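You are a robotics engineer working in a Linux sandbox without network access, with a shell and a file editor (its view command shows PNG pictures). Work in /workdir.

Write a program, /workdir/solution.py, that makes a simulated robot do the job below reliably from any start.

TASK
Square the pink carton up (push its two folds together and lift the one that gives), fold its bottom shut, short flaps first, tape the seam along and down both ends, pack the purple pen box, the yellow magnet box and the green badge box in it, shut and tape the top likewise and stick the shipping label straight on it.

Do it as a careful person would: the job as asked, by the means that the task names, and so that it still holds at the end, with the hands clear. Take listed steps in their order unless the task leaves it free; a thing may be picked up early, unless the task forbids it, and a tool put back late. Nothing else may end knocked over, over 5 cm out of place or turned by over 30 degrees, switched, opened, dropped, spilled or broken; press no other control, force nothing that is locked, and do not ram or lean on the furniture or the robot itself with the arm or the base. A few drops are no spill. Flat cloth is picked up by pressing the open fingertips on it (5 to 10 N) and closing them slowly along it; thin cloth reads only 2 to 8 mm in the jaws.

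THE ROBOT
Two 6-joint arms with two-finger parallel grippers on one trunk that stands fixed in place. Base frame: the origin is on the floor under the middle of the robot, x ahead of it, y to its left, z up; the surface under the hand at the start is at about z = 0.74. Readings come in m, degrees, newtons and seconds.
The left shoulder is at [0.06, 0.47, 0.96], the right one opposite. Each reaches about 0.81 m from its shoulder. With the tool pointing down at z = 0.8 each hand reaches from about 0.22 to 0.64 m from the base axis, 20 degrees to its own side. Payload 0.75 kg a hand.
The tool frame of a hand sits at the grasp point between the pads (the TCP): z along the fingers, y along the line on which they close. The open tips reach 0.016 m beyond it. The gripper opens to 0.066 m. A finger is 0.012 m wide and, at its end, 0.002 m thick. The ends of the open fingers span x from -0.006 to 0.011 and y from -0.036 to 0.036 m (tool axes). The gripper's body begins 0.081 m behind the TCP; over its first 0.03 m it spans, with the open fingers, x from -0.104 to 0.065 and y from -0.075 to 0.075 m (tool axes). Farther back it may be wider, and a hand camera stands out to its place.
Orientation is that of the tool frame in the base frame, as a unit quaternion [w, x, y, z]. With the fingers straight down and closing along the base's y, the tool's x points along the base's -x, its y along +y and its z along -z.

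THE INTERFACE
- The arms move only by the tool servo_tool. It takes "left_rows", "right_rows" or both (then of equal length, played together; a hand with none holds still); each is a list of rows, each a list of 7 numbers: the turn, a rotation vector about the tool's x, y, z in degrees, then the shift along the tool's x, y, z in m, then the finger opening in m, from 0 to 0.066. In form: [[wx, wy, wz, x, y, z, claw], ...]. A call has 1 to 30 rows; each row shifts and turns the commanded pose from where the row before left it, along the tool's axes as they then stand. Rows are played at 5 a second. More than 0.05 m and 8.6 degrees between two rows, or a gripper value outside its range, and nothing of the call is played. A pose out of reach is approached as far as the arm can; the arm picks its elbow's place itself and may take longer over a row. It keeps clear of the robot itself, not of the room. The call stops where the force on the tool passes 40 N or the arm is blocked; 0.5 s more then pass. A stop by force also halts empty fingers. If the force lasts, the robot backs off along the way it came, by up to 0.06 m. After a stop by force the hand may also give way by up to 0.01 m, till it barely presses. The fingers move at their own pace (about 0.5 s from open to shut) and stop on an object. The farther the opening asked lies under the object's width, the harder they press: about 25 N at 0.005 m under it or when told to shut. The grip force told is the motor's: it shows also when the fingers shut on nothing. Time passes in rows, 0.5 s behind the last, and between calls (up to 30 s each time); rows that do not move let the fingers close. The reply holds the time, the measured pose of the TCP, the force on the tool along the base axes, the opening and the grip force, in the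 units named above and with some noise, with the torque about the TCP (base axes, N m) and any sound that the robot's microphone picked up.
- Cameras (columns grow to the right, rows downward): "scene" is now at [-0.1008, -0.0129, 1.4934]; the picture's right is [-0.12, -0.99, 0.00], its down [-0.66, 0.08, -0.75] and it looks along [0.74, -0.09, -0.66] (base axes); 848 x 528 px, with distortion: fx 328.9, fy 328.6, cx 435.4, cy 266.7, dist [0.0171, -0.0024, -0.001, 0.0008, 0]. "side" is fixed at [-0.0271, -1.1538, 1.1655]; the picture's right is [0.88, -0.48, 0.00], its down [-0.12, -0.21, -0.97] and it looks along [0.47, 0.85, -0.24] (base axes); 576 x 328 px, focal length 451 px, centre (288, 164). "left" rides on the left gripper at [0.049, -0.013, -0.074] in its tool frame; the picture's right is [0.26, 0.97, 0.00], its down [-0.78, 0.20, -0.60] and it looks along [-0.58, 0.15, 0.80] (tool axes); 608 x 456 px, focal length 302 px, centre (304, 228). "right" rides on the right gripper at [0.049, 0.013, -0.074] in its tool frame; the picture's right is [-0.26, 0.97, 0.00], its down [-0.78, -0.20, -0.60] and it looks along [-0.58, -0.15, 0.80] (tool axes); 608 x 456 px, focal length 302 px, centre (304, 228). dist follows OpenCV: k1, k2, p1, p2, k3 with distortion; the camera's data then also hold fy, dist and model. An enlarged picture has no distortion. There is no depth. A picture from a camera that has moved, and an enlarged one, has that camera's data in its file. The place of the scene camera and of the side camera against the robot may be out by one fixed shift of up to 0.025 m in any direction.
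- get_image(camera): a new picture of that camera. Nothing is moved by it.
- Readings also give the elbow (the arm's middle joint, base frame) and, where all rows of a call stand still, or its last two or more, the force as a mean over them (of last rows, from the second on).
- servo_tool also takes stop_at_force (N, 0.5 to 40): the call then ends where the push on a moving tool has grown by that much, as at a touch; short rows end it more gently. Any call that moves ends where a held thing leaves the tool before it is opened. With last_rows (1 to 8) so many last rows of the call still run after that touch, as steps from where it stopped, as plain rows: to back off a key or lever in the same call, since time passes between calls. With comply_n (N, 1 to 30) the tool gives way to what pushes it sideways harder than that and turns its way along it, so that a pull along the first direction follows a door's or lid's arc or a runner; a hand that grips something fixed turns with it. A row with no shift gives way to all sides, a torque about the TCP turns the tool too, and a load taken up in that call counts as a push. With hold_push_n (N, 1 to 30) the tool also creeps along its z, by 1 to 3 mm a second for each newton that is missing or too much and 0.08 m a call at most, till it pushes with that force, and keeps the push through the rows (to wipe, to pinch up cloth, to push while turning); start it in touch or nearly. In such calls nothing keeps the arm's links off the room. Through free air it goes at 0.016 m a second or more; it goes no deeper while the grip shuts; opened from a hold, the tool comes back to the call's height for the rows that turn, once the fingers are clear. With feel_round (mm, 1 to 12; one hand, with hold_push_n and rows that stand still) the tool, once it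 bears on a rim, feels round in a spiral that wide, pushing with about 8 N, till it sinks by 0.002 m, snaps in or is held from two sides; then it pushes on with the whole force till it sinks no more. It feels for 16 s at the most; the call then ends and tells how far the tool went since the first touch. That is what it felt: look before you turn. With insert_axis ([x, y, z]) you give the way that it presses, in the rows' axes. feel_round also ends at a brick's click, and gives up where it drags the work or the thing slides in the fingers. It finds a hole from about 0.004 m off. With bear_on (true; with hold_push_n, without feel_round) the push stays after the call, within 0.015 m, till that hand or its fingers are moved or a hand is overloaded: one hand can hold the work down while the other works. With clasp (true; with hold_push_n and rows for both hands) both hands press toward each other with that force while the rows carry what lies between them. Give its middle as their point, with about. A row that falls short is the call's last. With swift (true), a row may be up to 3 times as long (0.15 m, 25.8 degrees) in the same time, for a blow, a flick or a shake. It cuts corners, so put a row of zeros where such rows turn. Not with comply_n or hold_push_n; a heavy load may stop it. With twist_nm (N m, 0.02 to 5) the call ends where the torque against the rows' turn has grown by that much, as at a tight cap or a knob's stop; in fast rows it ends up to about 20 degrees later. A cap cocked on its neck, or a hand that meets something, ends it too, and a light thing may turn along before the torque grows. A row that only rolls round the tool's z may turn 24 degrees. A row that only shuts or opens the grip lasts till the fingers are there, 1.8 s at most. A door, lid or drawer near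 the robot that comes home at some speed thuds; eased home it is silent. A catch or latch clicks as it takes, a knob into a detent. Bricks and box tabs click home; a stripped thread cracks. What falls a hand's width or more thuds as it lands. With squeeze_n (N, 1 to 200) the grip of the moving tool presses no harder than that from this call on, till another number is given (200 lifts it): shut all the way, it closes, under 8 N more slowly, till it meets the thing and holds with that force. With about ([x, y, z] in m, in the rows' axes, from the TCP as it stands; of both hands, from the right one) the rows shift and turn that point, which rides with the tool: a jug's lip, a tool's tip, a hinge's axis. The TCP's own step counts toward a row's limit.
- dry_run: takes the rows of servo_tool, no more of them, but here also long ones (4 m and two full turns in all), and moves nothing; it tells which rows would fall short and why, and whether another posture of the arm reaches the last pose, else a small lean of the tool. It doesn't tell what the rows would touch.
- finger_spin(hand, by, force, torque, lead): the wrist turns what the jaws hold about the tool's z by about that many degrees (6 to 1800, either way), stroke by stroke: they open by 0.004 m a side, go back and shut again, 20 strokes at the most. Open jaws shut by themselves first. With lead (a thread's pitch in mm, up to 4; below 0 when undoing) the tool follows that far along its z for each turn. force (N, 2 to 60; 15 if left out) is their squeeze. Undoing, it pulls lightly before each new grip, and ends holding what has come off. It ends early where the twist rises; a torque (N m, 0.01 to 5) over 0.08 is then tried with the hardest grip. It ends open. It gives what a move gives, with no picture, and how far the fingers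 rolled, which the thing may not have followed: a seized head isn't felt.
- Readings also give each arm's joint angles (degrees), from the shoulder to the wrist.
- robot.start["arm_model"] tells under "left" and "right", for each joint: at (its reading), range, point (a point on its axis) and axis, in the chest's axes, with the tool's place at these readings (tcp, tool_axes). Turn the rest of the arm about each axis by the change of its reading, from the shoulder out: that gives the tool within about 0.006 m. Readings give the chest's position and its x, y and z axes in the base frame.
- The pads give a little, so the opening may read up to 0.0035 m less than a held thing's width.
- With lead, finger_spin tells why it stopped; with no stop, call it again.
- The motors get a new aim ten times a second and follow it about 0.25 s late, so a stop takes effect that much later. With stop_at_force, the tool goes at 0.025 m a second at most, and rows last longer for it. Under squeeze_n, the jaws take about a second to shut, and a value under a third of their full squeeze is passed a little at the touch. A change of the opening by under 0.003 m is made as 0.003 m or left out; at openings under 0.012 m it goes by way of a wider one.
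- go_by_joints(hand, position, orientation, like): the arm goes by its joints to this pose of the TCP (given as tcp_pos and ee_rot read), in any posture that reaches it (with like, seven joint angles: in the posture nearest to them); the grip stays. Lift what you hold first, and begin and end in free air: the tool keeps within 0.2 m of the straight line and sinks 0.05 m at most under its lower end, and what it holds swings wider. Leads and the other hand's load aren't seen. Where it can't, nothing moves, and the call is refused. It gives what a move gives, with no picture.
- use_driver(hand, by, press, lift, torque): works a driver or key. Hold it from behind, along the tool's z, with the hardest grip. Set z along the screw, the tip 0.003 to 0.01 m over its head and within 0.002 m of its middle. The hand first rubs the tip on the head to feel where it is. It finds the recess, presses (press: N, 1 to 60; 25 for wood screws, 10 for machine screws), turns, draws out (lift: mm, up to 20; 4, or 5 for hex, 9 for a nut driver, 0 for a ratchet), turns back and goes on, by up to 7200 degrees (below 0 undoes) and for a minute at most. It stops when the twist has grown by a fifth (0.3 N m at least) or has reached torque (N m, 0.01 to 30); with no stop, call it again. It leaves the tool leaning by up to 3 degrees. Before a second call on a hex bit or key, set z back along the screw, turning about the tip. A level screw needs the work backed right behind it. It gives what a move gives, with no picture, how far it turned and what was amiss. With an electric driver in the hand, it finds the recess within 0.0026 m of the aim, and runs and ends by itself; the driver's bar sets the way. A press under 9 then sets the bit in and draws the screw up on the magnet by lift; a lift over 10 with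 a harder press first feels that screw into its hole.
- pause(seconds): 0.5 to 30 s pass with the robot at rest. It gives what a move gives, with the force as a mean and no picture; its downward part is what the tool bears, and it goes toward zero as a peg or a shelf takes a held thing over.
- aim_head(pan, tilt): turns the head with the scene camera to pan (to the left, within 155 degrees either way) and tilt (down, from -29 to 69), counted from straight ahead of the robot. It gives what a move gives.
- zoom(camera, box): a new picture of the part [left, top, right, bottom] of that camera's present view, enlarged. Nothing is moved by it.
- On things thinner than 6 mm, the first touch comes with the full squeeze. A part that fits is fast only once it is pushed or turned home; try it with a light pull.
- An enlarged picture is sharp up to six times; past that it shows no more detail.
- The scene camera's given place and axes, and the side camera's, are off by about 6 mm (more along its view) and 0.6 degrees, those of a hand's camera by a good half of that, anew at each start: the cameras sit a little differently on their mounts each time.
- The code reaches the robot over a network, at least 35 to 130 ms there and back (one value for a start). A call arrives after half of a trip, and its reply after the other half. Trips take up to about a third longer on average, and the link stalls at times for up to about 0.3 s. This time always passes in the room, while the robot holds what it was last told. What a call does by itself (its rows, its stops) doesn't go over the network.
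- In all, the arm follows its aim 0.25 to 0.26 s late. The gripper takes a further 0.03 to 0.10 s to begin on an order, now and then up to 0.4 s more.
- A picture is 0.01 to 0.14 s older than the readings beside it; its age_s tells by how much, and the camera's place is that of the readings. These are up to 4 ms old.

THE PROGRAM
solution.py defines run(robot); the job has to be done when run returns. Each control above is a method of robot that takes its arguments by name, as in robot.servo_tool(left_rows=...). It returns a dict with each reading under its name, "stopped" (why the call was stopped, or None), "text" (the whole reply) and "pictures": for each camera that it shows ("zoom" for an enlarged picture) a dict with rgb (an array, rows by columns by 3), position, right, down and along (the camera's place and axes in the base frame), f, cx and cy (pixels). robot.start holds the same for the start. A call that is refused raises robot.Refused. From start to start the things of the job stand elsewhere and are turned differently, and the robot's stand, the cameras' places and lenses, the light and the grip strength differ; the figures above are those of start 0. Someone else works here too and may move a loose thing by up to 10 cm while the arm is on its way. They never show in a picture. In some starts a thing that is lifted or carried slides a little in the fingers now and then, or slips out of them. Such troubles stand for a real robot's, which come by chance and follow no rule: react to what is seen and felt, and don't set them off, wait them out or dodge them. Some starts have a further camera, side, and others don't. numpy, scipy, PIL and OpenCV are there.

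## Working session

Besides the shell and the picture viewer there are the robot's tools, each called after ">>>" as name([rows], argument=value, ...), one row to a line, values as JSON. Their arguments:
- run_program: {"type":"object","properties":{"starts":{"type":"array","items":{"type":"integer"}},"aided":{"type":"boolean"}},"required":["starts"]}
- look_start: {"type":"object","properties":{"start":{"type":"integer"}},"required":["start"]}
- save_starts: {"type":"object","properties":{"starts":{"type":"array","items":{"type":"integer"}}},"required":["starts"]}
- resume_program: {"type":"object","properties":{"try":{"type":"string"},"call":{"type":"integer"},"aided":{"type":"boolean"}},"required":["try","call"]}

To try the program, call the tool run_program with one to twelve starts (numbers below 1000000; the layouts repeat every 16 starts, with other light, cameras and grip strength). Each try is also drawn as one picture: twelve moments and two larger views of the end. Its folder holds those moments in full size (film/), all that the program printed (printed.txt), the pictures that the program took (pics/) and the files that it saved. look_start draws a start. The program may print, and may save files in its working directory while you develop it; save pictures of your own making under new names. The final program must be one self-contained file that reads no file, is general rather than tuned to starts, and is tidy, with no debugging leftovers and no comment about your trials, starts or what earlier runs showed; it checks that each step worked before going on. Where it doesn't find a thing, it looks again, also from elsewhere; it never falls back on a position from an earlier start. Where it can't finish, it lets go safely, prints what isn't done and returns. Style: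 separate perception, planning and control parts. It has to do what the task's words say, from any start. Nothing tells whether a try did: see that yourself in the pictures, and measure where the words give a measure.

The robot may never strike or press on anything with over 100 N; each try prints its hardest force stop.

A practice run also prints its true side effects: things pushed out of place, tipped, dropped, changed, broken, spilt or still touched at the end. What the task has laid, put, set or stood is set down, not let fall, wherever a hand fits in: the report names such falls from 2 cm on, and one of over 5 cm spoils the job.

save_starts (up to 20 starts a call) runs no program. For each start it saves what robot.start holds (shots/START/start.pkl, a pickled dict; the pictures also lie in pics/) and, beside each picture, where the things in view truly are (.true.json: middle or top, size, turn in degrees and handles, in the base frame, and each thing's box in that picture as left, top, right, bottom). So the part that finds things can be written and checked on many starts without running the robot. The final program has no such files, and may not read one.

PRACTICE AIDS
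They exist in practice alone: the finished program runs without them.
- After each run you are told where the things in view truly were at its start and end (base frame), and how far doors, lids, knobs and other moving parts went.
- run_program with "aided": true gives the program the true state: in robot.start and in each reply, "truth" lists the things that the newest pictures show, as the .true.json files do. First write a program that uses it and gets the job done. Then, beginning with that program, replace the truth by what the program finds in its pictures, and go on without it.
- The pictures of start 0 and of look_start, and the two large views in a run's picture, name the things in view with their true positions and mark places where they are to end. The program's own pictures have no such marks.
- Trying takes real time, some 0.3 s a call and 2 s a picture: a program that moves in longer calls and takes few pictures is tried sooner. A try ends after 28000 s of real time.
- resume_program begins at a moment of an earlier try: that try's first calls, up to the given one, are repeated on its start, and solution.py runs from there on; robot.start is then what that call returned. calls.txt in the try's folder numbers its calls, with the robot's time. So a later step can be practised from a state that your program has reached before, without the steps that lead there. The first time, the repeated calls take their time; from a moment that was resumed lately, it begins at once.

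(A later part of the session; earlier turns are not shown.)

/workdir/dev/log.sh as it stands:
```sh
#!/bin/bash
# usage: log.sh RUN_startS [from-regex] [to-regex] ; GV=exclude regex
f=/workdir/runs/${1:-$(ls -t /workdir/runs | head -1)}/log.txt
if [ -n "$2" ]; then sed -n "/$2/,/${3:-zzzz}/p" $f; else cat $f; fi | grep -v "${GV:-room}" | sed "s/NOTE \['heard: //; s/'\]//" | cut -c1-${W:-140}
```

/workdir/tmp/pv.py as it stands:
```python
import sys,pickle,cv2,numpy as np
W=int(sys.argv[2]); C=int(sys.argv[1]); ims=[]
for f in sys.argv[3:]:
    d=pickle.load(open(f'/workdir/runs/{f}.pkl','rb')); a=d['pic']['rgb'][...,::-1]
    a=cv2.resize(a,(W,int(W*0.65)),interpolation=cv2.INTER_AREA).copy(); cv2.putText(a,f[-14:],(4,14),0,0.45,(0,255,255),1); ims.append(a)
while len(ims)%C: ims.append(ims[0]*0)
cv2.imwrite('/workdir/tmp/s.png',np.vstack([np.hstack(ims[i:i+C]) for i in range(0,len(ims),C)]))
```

```bash
cd /workdir; dev/log.sh 128_start69 "MARK long " | head -150
```

```text
MARK long call 209 t 337
   gun misfit [0.17] [ 0.646 -0.538  0.769] [0. 0. 1.]
   gun misfit [0.18] [ 0.647 -0.538  0.769] [0. 0. 1.]
   gun gripped   R [ 452 -537  748] miss [ 0 -2 -1] F [ 0 -1  2] gap 22.8 call 216
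   roll (0.162,-0.034,-15.0) tw0 miss [-4  2  2] track [ 0 -5  0] F [-4 -2 -4] gap 21.8 25N call 219 
   held [-2.  2. 12.] 0.16
   roll (0.156,-0.034,-32.0) tw0 miss [-2  0  3] track [ 0 -5  0] F [-5 -2 -3] gap 21.8 26N call 221 
   roll (0.142,-0.034,-33.0) tw0 miss [-1  0 -6] track [ 0 -5  0] F [ 6  2 -6] gap 21.8 26N call 223 
   NOTE rip
   roll (0.136,-0.034,-33.0,-4.8,1.5) tw0 miss [-11   5 -10] track [ 0 -5  0] F [ 8  2 -5] gap 23.8 26N call 224 
   roll (0.156,-0.012,-20.0) tw0 miss [-1 -1 -7] track [ 0 -5  0] F [ 4  2 -4] gap 21.8 26N call 225 
   held [-1.  2. 14.] 0.16
   roll (0.156,-0.012,-32.0) tw0 miss [0 0 0] track [ 0 -5  0] F [-6 -2 -3] gap 21.8 26N call 227 
   roll (0.142,-0.012,-33.0) tw0 miss [ 0  0 -7] track [ 0 -5  0] F [ 6  3 -5] gap 21.8 26N call 229 
   NOTE rip
   roll (0.136,-0.012,-33.0,-4.8,1.5) tw0 miss [ -9   5 -10] track [ 0 -5  0] F [ 9  2 -4] gap 23.4 27N call 230 
   roll (0.134,0.03,-5.0) tw0 miss [ 0  1 -7] track [0 0 0] F [ 4  2 -4] gap 21.8 26N call 231 
   roll (0.11,0.028,9.606,-0.5,0.0,0.0) tw0 miss [-4  2 -7] track [0 0 0] F [ 4  2 -4] gap 21.8 26N call 232 
   held [-0.  1. 17.] 0.18
   NOTE rip
   roll (0.102,0.012,15.606,-0.5,6.0,0.0) tw0 miss [2 1 4] track [0 0 0] F [2 2 6] gap 21.8 26N call 234 
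   bear ('right',) -4
   bear ('right',) 0
   NOTE rip
   roll (0.065,0.012,21.212,0.0,6.0) tw0 miss [ 5 -4  0] track [0 0 4] F [2 3 3] gap 21.8 27N call 236 
   bear ('right',) 0
   NOTE rip
   roll (0.03,0.012,26.429,0.0,6.0) tw0 miss [ 4 -4  0] track [0 0 4] F [2 1 4] gap 21.8 26N call 237 
   bear ('right',) 0
   NOTE rip
   roll (-0.01,0.012,32.143,0.0,6.0) tw0 miss [ 3 -3 -1] track [0 0 4] F [1 1 3] gap 21.8 26N call 240 
   bear ('right',) 1
   NOTE rip
   roll (-0.05,0.012,37.667,0.0,6.0) tw0 miss [ 3 -2 -2] track [0 0 4] F [2 2 2] gap 22.1 25N call 241 
   bear ('right',) 2
   NOTE rip
   roll (-0.09,0.012,43.0,0.0,6.0) tw0 miss [ 3 -2 -4] track [0 0 4] F [1 0 2] gap 22.1 26N call 242 
   bear ('right',) 4
   bear ('right',) 2
   bear ('right',) 1
   NOTE rip
   roll (-0.11,0.012,45.0,0.0,6.0) tw0 miss [ 2 -3 -5] track [ 0  0 -2] F [ 2 -1  3] gap 23.1 26N call 245 
   roll (-0.122,0.012,45.0,0.0,6.0) tw0 miss [ 2 -3 -6] track [ 0  0 -2] F [ 2 -3  2] gap 23.1 26N call 246 
   NOTE rip
   roll (-0.137,-0.032,66.0) tw0 miss [-2  7 12] track [ 5  0 -2] F [0 1 3] gap 23.1 26N call 247 
   NOTE rip
   roll (-0.136,-0.032,67.0,3.3,1.4) tw-0 miss [11  0  7] track [ 5  0 -2] F [-1  0  1] gap 23.1 26N call 249 
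   roll (-0.136,-0.05,66.0,4.0,1.6) tw-3 miss [16  0  8] track [ 5  0 -2] F [-1  1  2] gap 23.8 26N call 250 
   NOTE rip
   roll (-0.136,-0.05,48.0,3.0) tw-6 miss [15  0  5] track [ 5  0 -2] F [-1  2 -3] gap 23.8 26N call 251 
   NOTE rip
   roll (-0.136,-0.05,43.0,3.0) tw-6 miss [15  1  9] track [ 5  0 -2] F [-1  2 -1] gap 23.8 26N call 252 
   roll (-0.136,-0.05,38.0,3.0) tw-6 miss [17  4 14] track [ 5  0 -2] F [-1  1  2] gap 23.8 26N call 253 
   NOTE rip
   roll (-0.136,-0.05,33.0,3.0) tw-6 miss [19  3 15] track [ 5  0 -2] F [-1  1  1] gap 24.1 26N call 254 
   roll (-0.136,-0.05,28.0,3.0) tw-7 miss [19  3 14] track [ 5  0 -2] F [-1  0  2] gap 24.8 26N call 255 
   NOTE snap
   gun laid      R [ 443 -534  749] miss [0 2 0] F [0 1 6] gap 21.8 call 263
Setback: the blade does not cut
     true setback call 267 [ 392 -116  876] hd -22 e [0. 0. 1.] th 88 bb:90 fb:90 lb:92 rb:97
   call 270   carton [0.022] [ 392. -115.] [-21.  87.  96.  92.  85.  84.]
     true  [ 392 -116  876] hd -22 e [0. 0. 1.] th 88 bb:90 fb:90 lb:92 rb:97
   tape aaaaaaaaaaaaaaaaaaaaaaaaaaaaaaaaaaaaaaaaaaaaaaaaaaaaaaaa
   tape 60000000000000000000
   tape 00000000000
   gun misfit [0.17] [ 0.644 -0.537  0.769] [0. 0. 1.]
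   call 273   carton [0.022] [ 392. -115.] [-21.  87. 100.  93.  85.  85.]
     true  [ 392 -116  876] hd -22 e [0. 0. 1.] th 88 bb:90 fb:90 lb:92 rb:97
MARK work2 call 273 t 458
   first flap    L [415 -31 958] miss [-6 -5  0] F [-3  2  1] gap 39.9 call 279
   first flap    R [ 358 -135  932] miss [-5  0  1] F [-4 -2 16] gap 39.6 call 279
   call 280   carton [0.019] [ 393. -111.] [-22.  89.  94.  91.  85.  84.]
     true  [ 395 -109  876] hd -21 e [0. 0. 1.] th 88 bb:90 bt:7 fb:90 ft:-3 lb:92 rb:97
   second flap   L [400 -81 936] miss [1 1 4] F [ 2 -2 12] gap 39.9 call 282
   second flap   R [ 359 -133  932] miss [-4  2  1] F [-2  0 15] gap 39.6 call 282
   call 284   carton [0.023] [ 393. -110.] [-22.  90.  91.  92.  85.  84.]
     true  [ 395 -107  876] hd -22 e [0. 0. 1.] th 88 bb:90 bt:8 fb:90 ft:-4 lb:92 rb:97
   straddle      L [324 -83 937] miss [ 0 -1  3] F [ 0  1 16] gap 65.7 call 289
   call 290   carton [0.044] [ 393. -112.] [-21.  88.  94.  92.  85.  84.]
     true  [ 393 -113  876] hd -22 e [0. 0. 1.] th 88 bb:90 bt:4 fb:90 lb:92 rb:97
MARK long2 call 290 t 499
   gun misfit [0.17] [ 0.644 -0.537  0.769] [0. 0. 1.]
   gun misfit [0.18] [ 0.644 -0.536  0.769] [0. 0. 1.]
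   gun gripped   R [ 448 -533  747] miss [-2 -1 -2] F [0 0 2] gap 22.8 call 297
   roll (0.162,-0.034,-15.0) tw0 miss [-2  2  2] track [ 0 -5  0] F [-5 -3 -4] gap 21.8 26N call 300 
   held [-10.  -4.  42.] 0.93
   roll (0.156,-0.034,-32.0) tw0 miss [-2  1  3] track [ 0 -5  0] F [-5 -2 -4] gap 21.8 26N call 302 
   roll (0.142,-0.034,-33.0) tw0 miss [-2  0 -7] track [ 0 -5  0] F [ 5  3 -4] gap 21.8 26N call 304 
   roll (0.136,-0.034,-33.0,-4.8,1.5) tw0 miss [-14   6 -10] track [ 0 -5  0] F [ 8  3 -5] gap 24.1 26N call 305 
   roll (0.136,-0.034,-33.0,-4.8,1.5) tw10 miss [-10   5 -11] track [-4 -5  0] F [ 9  2 -5] gap 27.4 26N call 306 
   roll (0.156,-0.012,-20.0) tw0 miss [ 0  0 -7] track [-4 -5  0] F [ 5  3 -5] gap 21.8 26N call 307 
   held [-9. -3. 48.] 0.98
   roll (0.156,-0.012,-32.0) tw0 miss [-2  0  0] track [-4 -5  0] F [-4 -2 -3] gap 21.8 26N call 309 
   roll (0.142,-0.012,-33.0) tw0 miss [ 1 -1 -7] track [-4 -5  0] F [ 5  2 -5] gap 21.8 26N call 311 
   roll (0.136,-0.012,-33.0,-4.8,1.5) tw0 miss [-12   6 -10] track [-4 -5  0] F [ 8  2 -5] gap 24.8 26N call 312 
   roll (0.136,-0.012,-33.0,-4.8,1.5) tw12 miss [ -8   5 -10] track [-8 -5  0] F [10  2 -5] gap 28.7 25N call 313 
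   STOP call 314 stopped in row 4 (right hand): the held thing left the tool; the commanded pose is now the measured one
   NOTE thud
Setback: stopped in row 4 (right hand): the held thing left the tool; the commanded pose is now the measured one
     true setback call 315 [ 391 -113  876] hd -22 e [-0.  0.  1.] th 88 bb:90 bt:3 fb:90 lb:92 rb:97
   call 320   carton [0.02] [ 391. -113.] [-21.  87.  97.  92.  85.  83.]
     true  [ 390 -114  876] hd -22 e [0. 0. 1.] th 88 bb:90 fb:90 lb:92 rb:97
   tape aaaaaaaaaaaaaaaaaaaaaaaaaaaaaaaaaaaaaaaaaaaaaaaaaaaaaaaa
   tape 60000000000000000000
   tape 00000000000
   gun misfit [0.95, 1.02, 1.06, 2.02, 1.33, 1.31] [ 0.955 -0.081  0.769] [ 0.  0. -1.]
   gun misfit [0.91, 0.82, 1.03, 1.54, 1.21, 1.03] [ 0.96  -0.081  0.769] [ 0.  0. -1.]
   gun misfit [0.9, 1.27, 1.18, 2.18, 1.41, 1.58] [ 0.961 -0.071  0.769] [ 0.  0. -1.]
   gun misfit [0.38, 0.85, 0.97, 1.13, 0.8, 0.68] [ 0.694 -0.172  0.892] [ 0.4 -0.9  0. ]
   call 332   carton [0.019] [ 391. -113.] [-21.  87.  98.  92.  85.  83.]
     true  [ 390 -114  876] hd -22 e [0. 0. 1.] th 88 bb:90 fb:90 lb:92 rb:97
Setback: the tape gun lies out of reach
     true setback call 335 [ 390 -114  876] hd -22 e [0. 0. 1.] th 88 bb:90 fb:90 lb:92 rb:97
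   gun misfit [0.97, 1.04, 1.06, 2.04, 1.32, 1.33] [ 0.959 -0.075  0.769] [ 0.  0. -1.]
   gun misfit [0.9, 0.82, 1.04, 1.58, 1.22, 1.03] [ 0.959 -0.078  0.769] [ 0.  0. -1.]
   gun misfit [0.98, 1.25, 1.2, 2.4, 1.38, 1.67] [ 0.962 -0.076  0.769] [ 0.  0. -1.]
   gun misfit [0.41, 0.85, 1.0, 1.26, 0.44, 0.73] [ 0.693 -0.172  0.892] [ 0.4 -0.9  0. ]
   call 348   carton [0.02] [ 390. -113.] [-21.  88.  97.  93.  85.  82.]
     true  [ 390 -114  876] hd -22 e [0. 0. 1.] th 88 bb:90 fb:90 lb:92 rb:97
Setback: the tape gun lies out of reach
     true setback call 351 [ 390 -114  876] hd -22 e [0. 0. 1.] th 88 bb:90 fb:90 lb:92 rb:97
   gun misfit [0.96, 1.05, 1.06, 1.98, 1.26, 1.32] [ 0.957 -0.08   0.769] [ 0.  0. -1.]
   gun misfit [0.9, 0.83, 1.04, 1.59, 1.17, 1.03] [ 0.958 -0.082  0.769] [ 0.  0. -1.]
   gun misfit [0.91, 1.27, 1.17, 2.14, 1.41, 1.61] [ 0.961 -0.071  0.769] [ 0.  0. -1.]
   gun misfit [0.36, 0.86, 0.97, 1.15, 0.38, 0.69] [ 0.69  -0.173  0.892] [ 0.4 -0.9  0. ]
   call 364   carton [0.02] [ 390. -113.] [-21.  87.  96.  94.  85.  82.]
     true  [ 390 -114  876] hd -22 e [0. 0. 1.] th 88 bb:90 fb:90 lb:92 rb:97
Setback: the tape gun lies out of reach
     true setback call 367 [ 390 -114  876] hd -22 e [0. 0. 1.] th 88 bb:90 fb:90 lb:92 rb:97
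   gun misfit [0.95, 1.08, 1.06, 1.98, 1.31, 1.32] [ 0.955 -0.079  0.769] [ 0.  0. -1.]
   gun misfit [0.91, 0.83, 1.03, 1.56, 1.2, 1.03] [ 0.958 -0.084  0.769] [ 0.  0. -1.]
   gun misfit [1.03, 1.01, 1.2, 2.31, 1.38, 1.64] [ 0.959 -0.066  0.769] [ 0.  0. -1.]
   gun misfit [0.41, 0.86, 1.01, 1.24, 0.87, 0.74] [ 0.692 -0.172  0.892] [ 0.4 -0.9  0. ]
   call 380   carton [0.019] [ 390. -113.] [-21.  87.  97.  94.  85.  82.]
     true  [ 390 -114  876] hd -22 e [0. 0. 1.] th 88 bb:90 fb:90 lb:92 rb:97
Setback: the tape gun lies out of reach
     true setback call 383 [ 390 -114  876] hd -22 e [0. 0. 1.] th 88 bb:90 fb:90 lb:92 rb:97
   gun misfit [0.94, 0.96, 1.08, 1.84, 1.22, 1.31] [ 0.955 -0.084  0.769] [ 0.  0. -1.]
   gun misfit [0.91, 0.83, 1.04, 1.56, 1.19, 1.03] [ 0.96  -0.078  0.769] [ 0.  0. -1.]
   gun misfit [1.01, 1.02, 1.2, 2.32, 1.38, 1.66] [ 0.961 -0.071  0.769] [ 0.  0. -1.]
   gun misfit [0.36, 0.85, 0.96, 1.14, 0.8, 0.68] [ 0.692 -0.172  0.892] [ 0.4 -0.9  0. ]
   call 396   carton [0.019] [ 390. -113.] [-21.  87.  98.  94.  85.  81.]
     true  [ 390 -114  876] hd -22 e [0. 0. 1.] th 88 bb:90 fb:90 lb:92 rb:97
Setback: the tape gun lies out of reach
     true setback call 399 [ 390 -114  876] hd -22 e [0. 0. 1.] th 88 bb:90 fb:90 lb:92 rb:97
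   gun misfit [0.96, 1.04, 1.06, 2.0, 1.29, 1.32] [ 0.959 -0.077  0.769] [ 0.  0. -1.]
   gun misfit [0.91, 0.83, 1.03, 1.56, 1.16, 1.02] [ 0.96  -0.084  0.769] [ 0.  0. -1.]
   gun misfit [1.01, 1.25, 1.19, 2.34, 1.38, 1.64] [ 0.961 -0.07   0.769] [ 0.  0. -1.]
   gun misfit [0.49, 0.85, 1.02, 1.26, 0.87, 0.74] [ 0.701 -0.171  0.892] [ 0.4 -0.9  0. ]
Setback: the tape gun is not to be seen
```

View /workdir/runs/128_start69/film.png

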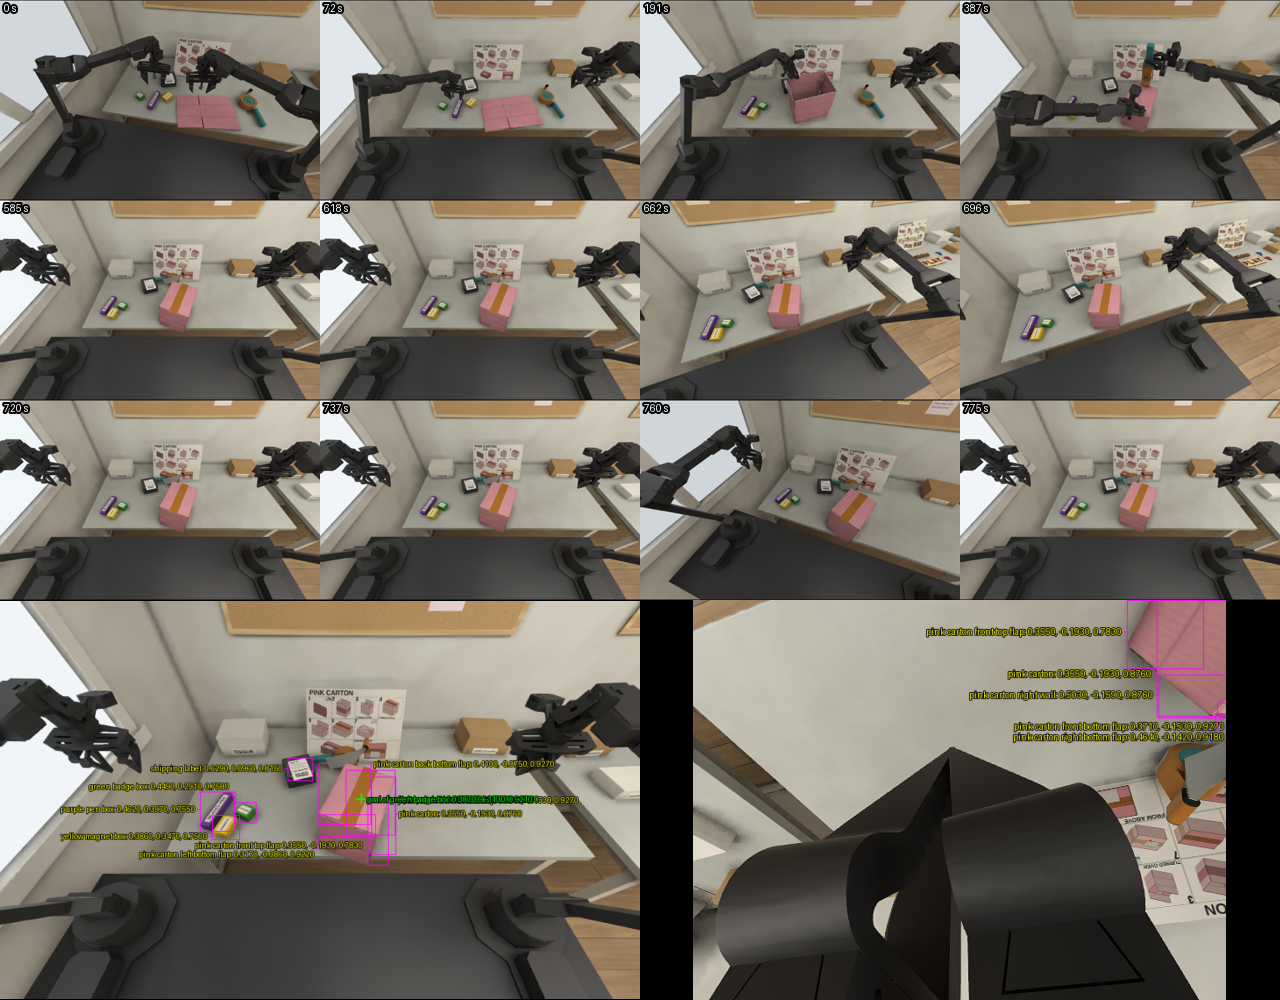

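```bash
cd /workdir; ls runs/128_start69/*.pkl | tr '\n' ' ' | sed 's#runs/128_start69/##g'; python3 tmp/pv.py 3 520 128_start69/v220 128_start69/v301 128_start69/v308
```

```text
clear_table.pkl long.pkl long2.pkl short.pkl stand_up.pkl survey.pkl v046.pkl v050.pkl v052.pkl v053.pkl v057.pkl v059.pkl v060.pkl v061.pkl v062.pkl v063.pkl v064.pkl v070.pkl v079.pkl v085.pkl v094.pkl v095.pkl v096.pkl v106.pkl v107.pkl v138.pkl v151.pkl v152.pkl v153.pkl v154.pkl v155.pkl v156.pkl v169.pkl v179.pkl v180.pkl v192.pkl v199.pkl v203.pkl v209.pkl v210.pkl v212.pkl v220.pkl v226.pkl v233.pkl v267.pkl v270.pkl v271.pkl v272.pkl v273.pkl v280.pkl v284.pkl v290.pkl v291.pkl v293.pkl v301.pkl v308.pkl v315.pkl v320.pkl v321.pkl v322.pkl v323.pkl v326.pkl v329.pkl v330.pkl v331.pkl v334.pkl v335.pkl v338.pkl v339.pkl v342.pkl v345.pkl v346.pkl v347.pkl v350.pkl v351.pkl v354.pkl v355.pkl v358.pkl v361.pkl v362.pkl v363.pkl v366.pkl v367.pkl v370.pkl v371.pkl v374.pkl v377.pkl v378.pkl v379.pkl v382.pkl v383.pkl v386.pkl v387.pkl v390.pkl v393.pkl v394.pkl v395.pkl v398.pkl v399.pkl v402.pkl v403.pkl v406.pkl v409.pkl v410.pkl v411.pkl v414.pkl v417.pkl v418.pkl v419.pkl v420.pkl v423.pkl v426.pkl v427.pkl v428.pkl v431.pkl v432.pkl v435.pkl v436.pkl v439.pkl v442.pkl v443.pkl v444.pkl v447.pkl v450.pkl v451.pkl v452.pkl v453.pkl v456.pkl v459.pkl v460.pkl v461.pkl v464.pkl v465.pkl v468.pkl v469.pkl v472.pkl v475.pkl v476.pkl v477.pkl v480.pkl v483.pkl v484.pkl v485.pkl v486.pkl v489.pkl v492.pkl v493.pkl v494.pkl v497.pkl v498.pkl v501.pkl v502.pkl v505.pkl v508.pkl v509.pkl v510.pkl v513.pkl v516.pkl v517.pkl v518.pkl v519.pkl v522.pkl v525.pkl v526.pkl v527.pkl v530.pkl v533.pkl v534.pkl work.pkl work2.pkl 
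```

View /workdir/tmp/s.png

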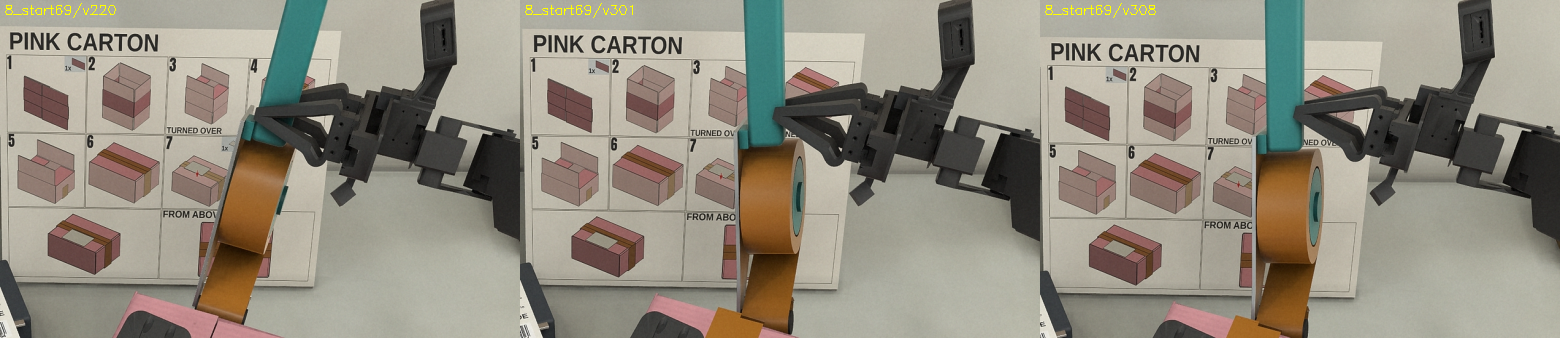

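```bash
cd /workdir; for s in 66 67 71; do echo "=== $s"; grep -n -B12 -A14 "^Setback" runs/128_start$s/log.txt | grep -v "bear\|room" | cut -c1-150; done
```

```text
=== 66
68-   second flap   L [391 -86 930] miss [-1  2 -2] F [ 0 -1  9] gap 39.9 call 215
69-   second flap   R [ 359 -123  928] miss [-2 -1 -3] F [ 0 -1 12] gap 39.9 call 215
70-   call 217   carton [0.02] [ 387. -117.] [-21.  88.  93.  93.  85.  87.]
71-     true  [ 396 -114  876] hd -19 e [-0. -0.  1.] th 88 bb:90 fb:90 ft:6 lb:91 rb:95
72-   straddle      L [316 -89 931] miss [-1  1 -3] F [-1  1 14] gap 66.1 call 222
73-   call 223   carton [0.059] [ 386. -115.] [-21.  89.  95.  94.  85.  86.]
74-     true  [ 396 -114  876] hd -19 e [-0. -0.  1.] th 88 bb:90 fb:90 ft:6 lb:91 rb:95
75-MARK long call 223 t 366
76-   gun misfit [0.18] [ 0.628 -0.545  0.769] [0. 0. 1.]
77-   gun misfit [0.18] [ 0.629 -0.545  0.769] [0. 0. 1.]
78-   gun gripped   R [ 433 -539  749] miss [-1 -1  0] F [0 0 5] gap 23.1 call 230
79-   STOP call 232 stopped in row 17 (right hand): the held thing left the tool; the commanded pose is now the measured one
80:Setback: stopped in row 17 (right hand): the held thing left the tool; the commanded pose is now the measured one
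81-     true setback call 233 [ 397 -112  876] hd -19 e [ 0. -0.  1.] th 88 bb:87 bt:2 fb:86 ft:5 lb:91 rb:95
82-   call 238   carton [0.024] [ 386. -114.] [-21.  88.  53.  60.  85.  86.]
83-     true  [ 396 -110  876] hd -19 e [0. 0. 1.] th 88 bb:54 fb:53 lb:91 rb:95
84-   tape 00000000000000000000000000000000000000000000000000000000
85-   call 240   carton [0.024] [ 386. -114.] [-21.  88.  53.  58.  85.  86.]
86-     true  [ 396 -110  876] hd -19 e [0. 0. 1.] th 88 bb:54 fb:53 lb:91 rb:95
87-   gun misfit [0.28, 0.31, 0.71, 0.77, 0.75, 0.55] [ 0.478 -0.245  0.892] [ 0.4 -0.9  0. ]
88-   call 242   carton [0.024] [ 386. -114.] [-21.  88.  53.  59.  85.  86.]
89-     true  [ 396 -110  876] hd -19 e [0. 0. 1.] th 88 bb:54 fb:53 lb:91 rb:95
90-   gun fetched   R [ 663 -381  776] miss [ 7  1 24] F [-5 -2 23] gap 33.9 call 250
91-   gun hangs     R [ 497 -621  769] miss [-1  3  1] F [4 1 2] gap 33.9 call 251
92-   gun laid      R [ 508 -609  773] miss [-1  1  0] F [-2  0  0] gap 33.6 call 253
93-   gun misfit [0.25] [ 0.426 -0.364  0.769] [0. 0. 1.]
94-   call 258   carton [0.03] [ 386. -113.] [-20.  88.  54.  57.  85.  86.]
--
206-   box purple Place(middle=array([0.463, 0.268, 0.755]), yaw=-14.997295979665438, size=[0.165, 0.036, 0.03]) again [-0. -0.  0.] 0 5 0
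207-   box gripped   L [460 268 751] miss [-2  0 -2] F [0 0 1] gap 35.3 call 405
208-   box in        L [339  -9 764] miss [ 0  4 -3] F [0 0 0] gap 35.0 call 408
209-   call 412   carton [0.015] [383.  14.] [-20.  90. -19. -20.   0.   1.]
210-     true  [391  16 792] hd 163 e [-0. -0. -1.] th 90 bt:-20 ft:-20
211-MARK purple call 413 t 733
212-   call 414   carton [0.015] [383.  14.] [-20.  90. -19. -20.   0.   1.]
213-     true  [391  16 792] hd 163 e [-0. -0. -1.] th 90 bt:-20 ft:-20
214-   box yellow Place(middle=array([0.415, 0.371, 0.756]), yaw=-13.597505011092352, size=[0.075, 0.05, 0.032]) again [-1. -0.  0.] -1 -7 0
215-   box gripped   L [415 371 754] miss [0 0 0] F [0 0 2] gap 49.3 call 423
216-   STOP call 424 stopped in row 8 (left hand): the held thing left the tool; the commanded pose is now the measured one
217-   NOTE thud
218:Setback: stopped in row 8 (left hand): the held thing left the tool; the commanded pose is now the measured one
219-     true setback call 425 [391  16 792] hd 160 e [ 0.  0. -1.] th 88 bb:90 bt:-20 ft:-20 rb:90
220-   call 430   carton [0.015] [383.  14.] [-20.  90. -19. -20.   0.   1.]
221-     true  [391  16 792] hd 163 e [-0. -0. -1.] th 90 bt:-20 ft:-20
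222-   box yellow Place(middle=array([0.412, 0.368, 0.756]), yaw=-15.54569141565699, size=[0.075, 0.05, 0.032]) again [-1. -0.  0.] 1 -7 0
223-   box gripped   L [410 367 753] miss [-2  0 -1] F [0 0 2] gap 49.3 call 439
224-   box in        L [341  63 766] miss [ 0  0 -3] F [0 0 0] gap 49.3 call 442
225-   call 446   carton [0.016] [383.  14.] [-20.  90. -19. -20.   0.   1.]
226-     true  [391  16 792] hd 163 e [-0. -0. -1.] th 90 bt:-20 ft:-20
227-MARK yellow call 447 t 780
228-   call 448   carton [0.016] [383.  14.] [-20.  90. -19. -20.   0.   1.]
229-     true  [391  16 792] hd 163 e [-0. -0. -1.] th 90 bt:-20 ft:-20
230-   box green Place(middle=array([0.499, 0.347, 0.758]), yaw=-14.457206614276174, size=[0.055, 0.05, 0.036]) again [-0. -1.  0.] 2 12 0
231-   box gripped   L [498 347 754] miss [-1  0 -2] F [0 0 2] gap 49.3 call 457
232-   box in        L [411  37 768] miss [ 0 -1 -3] F [-1  2  0] gap 49.3 call 460
=== 67
213-   second flap   L [403 -75 852] miss [0 1 3] F [ 1  0 12] gap 39.6 call 424
214-   second flap   R [ 366 -126  850] miss [ 2 -1  2] F [-2 -5 16] gap 40.5 call 424
215-   call 426   carton [0.02] [ 395. -106.] [-23.  90.  94.  90.  85.  85.]
216-     true  [ 397 -105  792] hd 157 e [ 0. -0. -1.] th 88 bb:90 bt:90 fb:90 ft:90 lb:90 lt:97 rb:90 rt:91
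217-   straddle      L [325 -78 851] miss [-1 -1  0] F [ 1  2 13] gap 65.6 call 431
218-   call 432   carton [0.041] [ 395. -106.] [-23.  90.  96.  91.  85.  85.]
219-     true  [ 397 -105  792] hd 157 e [ 0. -0. -1.] th 88 bb:90 bt:90 fb:90 ft:90 lb:90 lt:97 rb:90 rt:90
220-MARK long2 call 432 t 777
221-   gun misfit [0.17] [ 0.637 -0.549  0.769] [0. 0. 1.]
222-   gun misfit [0.17] [ 0.637 -0.55   0.769] [0. 0. 1.]
223-   gun gripped   R [ 443 -532  749] miss [-1 -1  0] F [-1  0  3] gap 22.6 call 439
224-   STOP call 440 stopped in row 15 (right hand): the held thing left the tool; the commanded pose is now the measured one
225:Setback: stopped in row 15 (right hand): the held thing left the tool; the commanded pose is now the measured one
226-     true setback call 441 [ 397 -105  792] hd 157 e [ 0. -0. -1.] th 88 bb:90 bt:87 fb:90 ft:87 lt:97 rb:90 rt:90
227-   call 448   carton [0.03] [ 395. -106.] [-23.  90.  56.  55.  85.  86.]
228-     true  [ 398 -106  792] hd 158 e [ 0.01  0.   -1.  ] th 90 ft:54 lt:97
229-   tape 00000000000000000033333333500000100000000000000000000000
230-   call 450   carton [0.029] [ 395. -106.] [-23.  90.  56.  54.  85.  86.]
231-     true  [ 398 -106  792] hd 158 e [ 0.01  0.   -1.  ] th 90 ft:54 lt:97
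232-   gun misfit [0.18] [ 0.586 -0.567  0.769] [0. 0. 1.]
233-   call 452   carton [0.029] [ 395. -106.] [-23.  90.  56.  54.  85.  86.]
234-     true  [ 398 -106  792] hd 158 e [ 0.01  0.   -1.  ] th 90 ft:54 lt:97
235-   gun fetched   R [ 553 -377  745] miss [-2 -1 -4] F [0 0 1] gap 21.9 call 460
236-   gun hangs     R [ 553 -377  745] miss [-2 -1 -4] F [0 0 2] gap 21.9 call 461
237-   gun laid      R [ 446 -542  746] miss [ 0 -1 -2] F [-3  0  0] gap 21.8 call 463
238-   gun misfit [0.16] [ 0.63  -0.55   0.769] [0. 0. 1.]
239-   call 468   carton [0.029] [ 395. -106.] [-23.  90.  57.  54.  85.  85.]
--
248-   second flap   L [406 -79 851] miss [2 1 2] F [ 2 -2 11] gap 40.3 call 478
249-   second flap   R [ 365 -126  850] miss [-1 -1  2] F [-4 -5 18] gap 39.0 call 478
250-   call 480   carton [0.021] [ 397. -104.] [-22.  90.  92.  91.  85.  85.]
251-     true  [ 399 -103  792] hd 157 e [ 0. -0. -1.] th 88 bb:90 bt:90 fb:90 ft:90 lb:90 lt:97 rb:90 rt:91
252-   straddle      L [329 -76 851] miss [ 1 -1  0] F [-1  0 13] gap 66.0 call 485
253-   call 486   carton [0.041] [ 397. -104.] [-23.  90.  94.  92.  85.  85.]
254-     true  [ 399 -103  792] hd 157 e [ 0. -0. -1.] th 88 bb:90 bt:90 fb:90 ft:90 lb:90 lt:97 rb:90 rt:91
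255-MARK long3 call 486 t 883
256-   gun misfit [0.17] [ 0.63  -0.549  0.769] [0. 0. 1.]
257-   gun misfit [0.17] [ 0.63  -0.549  0.769] [0. 0. 1.]
258-   gun gripped   R [ 437 -534  748] miss [ 0  0 -1] F [0 0 5] gap 22.4 call 493
259-   STOP call 494 stopped in row 6 (right hand): the held thing left the tool; the commanded pose is now the measured one
260:Setback: stopped in row 6 (right hand): the held thing left the tool; the commanded pose is now the measured one
261-     true setback call 495 [ 399 -103  792] hd 157 e [ 0. -0. -1.] th 88 bb:90 bt:87 fb:90 ft:87 lt:97 rb:90 rt:90
262-   call 502   carton [0.03] [ 397. -104.] [-23.  90.  57.  54.  85.  85.]
263-     true  [ 399 -103  792] hd 158 e [ 0.01  0.   -1.  ] th 90 ft:54 lt:97
264-   tape 00000000000000000034333333500020100000000000000000000000
265-   call 504   carton [0.029] [ 397. -104.] [-23.  90.  56.  54.  85.  85.]
266-     true  [ 399 -103  792] hd 158 e [ 0.01  0.   -1.  ] th 90 ft:54 lt:97
267-   gun misfit [0.17] [ 0.617 -0.569  0.769] [0. 0. 1.]
268-   call 506   carton [0.029] [ 397. -104.] [-23.  90.  56.  54.  85.  85.]
269-     true  [ 399 -103  792] hd 158 e [ 0.01  0.   -1.  ] th 90 ft:54 lt:97
270-   gun fetched   R [ 438 -492  747] miss [-2  0 -2] F [0 0 1] gap 21.9 call 514
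271-   gun hangs     R [ 438 -492  747] miss [-2  0 -2] F [0 1 1] gap 21.9 call 515
272-   gun laid      R [ 445 -542  748] miss [-1 -1  0] F [-3  1  2] gap 21.8 call 517
273-   gun misfit [0.17] [ 0.639 -0.55   0.769] [0. 0. 1.]
274-   call 522   carton [0.029] [ 397. -104.] [-23.  90.  56.  54.  85.  85.]
=== 71
240-   held [ 0.  3. 12.] 0.25
241-   NOTE rip
242-   roll (0.102,0.012,15.606,-0.5,6.0,0.0) tw0 miss [11 -5 -6] track [5 0 0] F [6 1 0] gap 21.7 33N call 458 
245-   NOTE rip
246-   roll (0.065,0.012,21.212,0.0,6.0) tw0 miss [ 25 -20 -18] track [ 5  0 -5] F [10  1 -6] gap 23.2 33N call 460 
250-   NOTE snap
251-   gun laid      R [ 444 -544  753] miss [5 1 4] F [-1  2 12] gap 22.5 call 471
252:Setback: the roller is not on the top
253-     true setback call 475 [389 -94 792] hd 160 e [ 0.01  0.   -1.  ] th 90 ft:90 lt:97
254-   call 478   carton [0.02] [ 390. -100.] [-21.  90.  98.  93.  85.  86.]
255-     true  [389 -94 792] hd 160 e [ 0.01  0.   -1.  ] th 90 ft:90 lt:97
256-   tape 0000000000000000000000000000000000000000000000000000055a
257-   call 480   carton [0.021] [ 390. -100.] [-21.  90.  15.  86.  85.  87.]
258-     true  [389 -94 792] hd 160 e [ 0.01  0.   -1.  ] th 90 ft:90 lt:97
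259-   gun misfit [0.18] [ 0.643 -0.554  0.769] [0. 0. 1.]
260-   call 482   carton [0.019] [ 391. -100.] [-21.  90.  14.  90.  85.  87.]
261-     true  [389 -94 792] hd 160 e [ 0.01  0.   -1.  ] th 90 ft:90 lt:97
262-MARK work3 call 482 t 872
265-   first flap    L [307 -45 853] miss [-8 -5  0] F [ 0 -2  7] gap 14.5 call 489
266-   first flap    R [ 360 -122  851] miss [-2 -2  3] F [-8 -8 19] gap 39.3 call 489
```

```bash
cd /workdir; grep -h "roll (0.102" runs/12[5-8]_*/log.txt | sed 's/.*tw0 miss//; s/call.*//; s/track \[[^]]*\]//; s/  */ /g' | awk '{printf "%s |", $0; if (NR%3==0) print ""}'; echo; grep -h "  held " runs/12[7-8]_*/log.txt | sed 's/held//; s/  */ /g' | awk '{printf "%s |", $0; if (NR%7==0) print ""}'; echo; sed -n 228,242p runs/128_start71/log.txt | cut -c1-150
```

```text
 [ 0 -1 -5] F [2 2 1] gap 21.6 30N  | [-1 -1 -4] F [3 2 1] gap 21.6 30N  | [ 1 -1 -2] F [3 3 2] gap 21.7 33N  |
 [4 0 0] F [4 2 1] gap 21.7 33N  | [3 1 0] F [3 3 3] gap 21.8 26N  | [1 0 0] F [4 2 2] gap 21.8 26N  |
 [3 1 1] F [4 3 4] gap 21.8 27N  | [4 0 2] F [3 2 4] gap 21.8 29N  | [1 0 0] F [3 2 4] gap 21.8 29N  |
 [ 0 0 -4] F [2 3 2] gap 21.7 33N  | [-2 1 -7] F [3 3 0] gap 21.8 33N  | [-2 -1 -5] F [3 3 2] gap 21.7 30N  |
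 [ 2 1 -3] F [2 2 3] gap 21.7 33N  | [ 1 1 -2] F [2 3 1] gap 21.7 30N  | [5 0 1] F [4 3 3] gap 21.8 33N  |
 [1 1 0] F [3 1 2] gap 21.8 33N  | [ 1 3 -3] F [3 3 2] gap 21.8 33N  | [-1 -1 -4] F [3 1 2] gap 21.8 32N  |
 [ 2 3 10] F [2 3 7] gap 21.8 21N  | [ 2 4 13] F [3 2 9] gap 21.8 19N  | [4 1 5] F [3 2 5] gap 21.8 21N  |
 [-1 1 -5] F [3 2 2] gap 21.7 33N  | [1 0 2] F [1 0 3] gap 21.8 30N  | [6 1 8] F [2 3 7] gap 21.7 21N  |
 [ 12 -11 -12] F [ 5 2 -4] gap 22.0 21N  | [ 2 1 -4] F [2 3 2] gap 21.7 21N  | [ 2 -2 -3] F [2 2 3] gap 21.7 19N  |
 [2 1 4] F [3 2 6] gap 21.7 27N  | [ 15 -12 -10] F [ 6 1 -3] gap 22.0 27N  | [ 3 4 10] F [2 2 7] gap 21.7 27N  |
 [ 7 6 14] F [ 2 2 10] gap 21.8 21N  | [4 1 4] F [3 3 6] gap 21.6 21N  | [ 12 -7 -17] F [ 7 2 -5] gap 22.1 21N  |
 [3 7 1] F [3 3 3] gap 21.8 21N  | [ 2 1 -1] F [3 2 4] gap 21.7 29N  | [ 5 -9 -12] F [ 5 2 -2] gap 21.7 33N  |
 [-2 -2 -4] F [3 2 2] gap 21.7 33N  | [-2 -2 -3] F [2 2 2] gap 21.7 33N  | [-2 -1 -3] F [2 2 2] gap 21.7 33N  |
 [-2 -1 -4] F [2 2 3] gap 21.7 33N  | [-2 -1 -4] F [2 3 2] gap 21.7 33N  | [-1 -3 -8] F [1 1 0] gap 22.0 33N  |
 [ 0 -2 -9] F [3 2 0] gap 22.0 33N  | [-1 -3 -8] F [3 2 2] gap 22.0 33N  | [10 -5 -9] F [ 6 2 -1] gap 21.7 30N  |
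 [ 3 1 -1] F [3 3 3] gap 21.7 29N  | [ 1 2 -1] F [2 3 4] gap 21.7 29N  | [1 2 0] F [1 1 5] gap 21.7 29N  |
 [3 1 0] F [3 2 5] gap 21.7 29N  | [ 2 1 -1] F [2 3 4] gap 21.7 29N  | [5 2 8] F [3 2 8] gap 21.8 23N  |
 [2 3 5] F [2 2 5] gap 21.8 21N  | [4 2 0] F [3 3 5] gap 21.7 26N  | [2 1 1] F [3 2 4] gap 21.8 23N  |
 [2 1 4] F [2 2 6] gap 21.8 26N  | [1 4 9] F [2 2 8] gap 21.9 22N  | [1 5 8] F [1 3 5] gap 21.9 22N  |
 [3 2 3] F [3 2 5] gap 21.7 32N  | [11 -5 -6] F [6 1 0] gap 21.7 33N  | [ 9 -6 -4] F [ 5 1 -1] gap 21.7 33N  |
 [ 2 0 -1] F [1 2 4] gap 21.8 33N  | [ 1 -1 -2] F [2 1 4] gap 21.8 32N  |
 [ 1. 2. 11.] 0.28 | [ 0. 6. 15.] 0.22 | [ 1. 5. 18.] 0.17 | [-1. -0. 13.] 0.19 | [-0. 4. 15.] 0.2 | [ 0. 4. 24.] 0.13 | [ 0. 2. 27.] 0.15 |
 [0. 0. 9.] 0.17 | [-1. 2. 11.] 0.25 | [-0. 5. 12.] 0.21 | [ 0. 3. 15.] 0.13 | [-1. 1. 14.] 0.24 | [-0. 6. 13.] 0.18 | [ 0. 3. 14.] 0.15 |
 [ 2. 4. 19.] 0.14 | [ 0. 1. 19.] 0.16 | [ 2. 1. 11.] 0.26 | [ 0. 8. 13.] 0.18 | [ 1. 9. 20.] 0.27 | [ 1. 1. 13.] 0.15 | [ 0. 5. 11.] 0.17 |
 [ 1. 7. 15.] 0.18 | [ 2. 8. 26.] 0.37 | [ 1. 2. 13.] 0.16 | [ 0. 5. 13.] 0.16 | [ 0. 6. 17.] 0.18 | [ 1. 6. 26.] 0.38 | [ 1. 7. 30.] 0.36 |
 [-1. 4. 14.] 0.25 | [-1. 2. 11.] 0.16 | [-1. 0. 16.] 0.21 | [-1. 0. 13.] 0.18 | [-0. 2. 12.] 0.17 | [-0. 0. 11.] 0.19 | [-0. 0. 11.] 0.2 |
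 [ 0. -0. 10.] 0.19 | [-0. 0. 11.] 0.17 | [-1. -1. 11.] 0.2 | [ 0. 1. 10.] 0.18 | [ 0. 4. 16.] 0.26 | [-1. 0. 5.] 0.16 | [ 1. 0. 17.] 0.17 |
 [ 0. 0. 17.] 0.17 | [-0. -0. 16.] 0.14 | [ 2. 7. 11.] 0.19 | [ 0. 4. 13.] 0.15 | [ 2. 4. 15.] 0.14 | [ 0. 0. 15.] 0.17 | [-0. 0. 14.] 0.18 |
 [ 0. 0. 15.] 0.16 | [ 0. -0. 13.] 0.2 | [ 0. 0. 15.] 0.18 | [-2. -1. 11.] 0.16 | [-1. 3. 13.] 0.17 | [ 0. 3. 16.] 0.15 | [-2. -1. 14.] 0.15 |
 [-0. 3. 13.] 0.15 | [ 1. 4. 16.] 0.13 | [-1. 2. 14.] 0.2 | [-1. 2. 13.] 0.2 | [ 1. 3. 16.] 0.17 | [-1. 5. 12.] 0.2 | [-0. 3. 14.] 0.19 |
 [ 2. 3. 16.] 0.16 | [-2. 2. 12.] 0.16 | [-1. 2. 14.] 0.16 | [-0. 1. 17.] 0.18 | [-10. -4. 42.] 0.93 | [-9. -3. 48.] 0.98 | [ 0. 2. 10.] 0.15 |
 [-0. 6. 12.] 0.15 | [ 1. 5. 15.] 0.23 | [ 0. 3. 12.] 0.15 | [-0. 4. 13.] 0.15 | [ 1. 5. 16.] 0.17 | [ 2. 1. 11.] 0.25 | [1. 1. 9.] 0.24 |
 [-0. 1. 17.] 0.19 | [ 2. 0. 14.] 0.27 | [0. 3. 9.] 0.24 | [ 0. 3. 12.] 0.25 | [ 3. 1. 12.] 0.21 | [ 1. 1. 10.] 0.21 | [-0. 3. 12.] 0.17 |
 [ 0. 1. 21.] 0.13 | [-1. 2. 11.] 0.26 | [-1. 4. 10.] 0.25 | [-1. 1. 15.] 0.18 | [-0. 2. 13.] 0.17 | [-1. 0. 10.] 0.17 | [ 0. 1. 11.] 0.17 |

   roll (0.156,-0.034,-32.0) tw0 miss [-1  2  4] track [ 5 -5  0] F [-6 -3 -3] gap 22.0 33N call 445 
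   roll (0.142,-0.034,-33.0) tw0 miss [-1 -1 -8] track [ 5 -5  0] F [ 5  3 -6] gap 22.0 33N call 447 
   NOTE rip
   roll (0.136,-0.034,-33.0,-4.8,1.5) tw0 miss [-10   3 -12] track [ 5 -5  0] F [11  3 -6] gap 22.2 33N call 448 
   roll (0.156,-0.012,-20.0) tw0 miss [ -3  -1 -10] track [ 5 -5  0] F [ 5  2 -7] gap 22.0 33N call 449 
   held [0. 3. 9.] 0.24
   roll (0.156,-0.012,-32.0) tw0 miss [-1 -1  1] track [ 5 -5  0] F [-7 -2 -3] gap 22.0 33N call 451 
   roll (0.142,-0.012,-33.0) tw0 miss [ -1  -2 -11] track [ 5 -5  0] F [ 7  3 -8] gap 22.0 33N call 453 
   NOTE rip
   roll (0.136,-0.012,-33.0,-4.8,1.5) tw0 miss [-10   6 -15] track [ 5 -5  0] F [11  3 -6] gap 22.2 33N call 454 
   roll (0.134,0.03,-5.0) tw0 miss [  0   0 -10] track [5 0 0] F [ 4  2 -5] gap 21.7 33N call 455 
   roll (0.11,0.028,9.606,-0.5,0.0,0.0) tw0 miss [-4  4 -9] track [5 0 0] F [ 4  2 -4] gap 21.7 33N call 456 
   held [ 0.  3. 12.] 0.25
   NOTE rip
   roll (0.102,0.012,15.606,-0.5,6.0,0.0) tw0 miss [11 -5 -6] track [5 0 0] F [6 1 0] gap 21.7 33N call 458 
```

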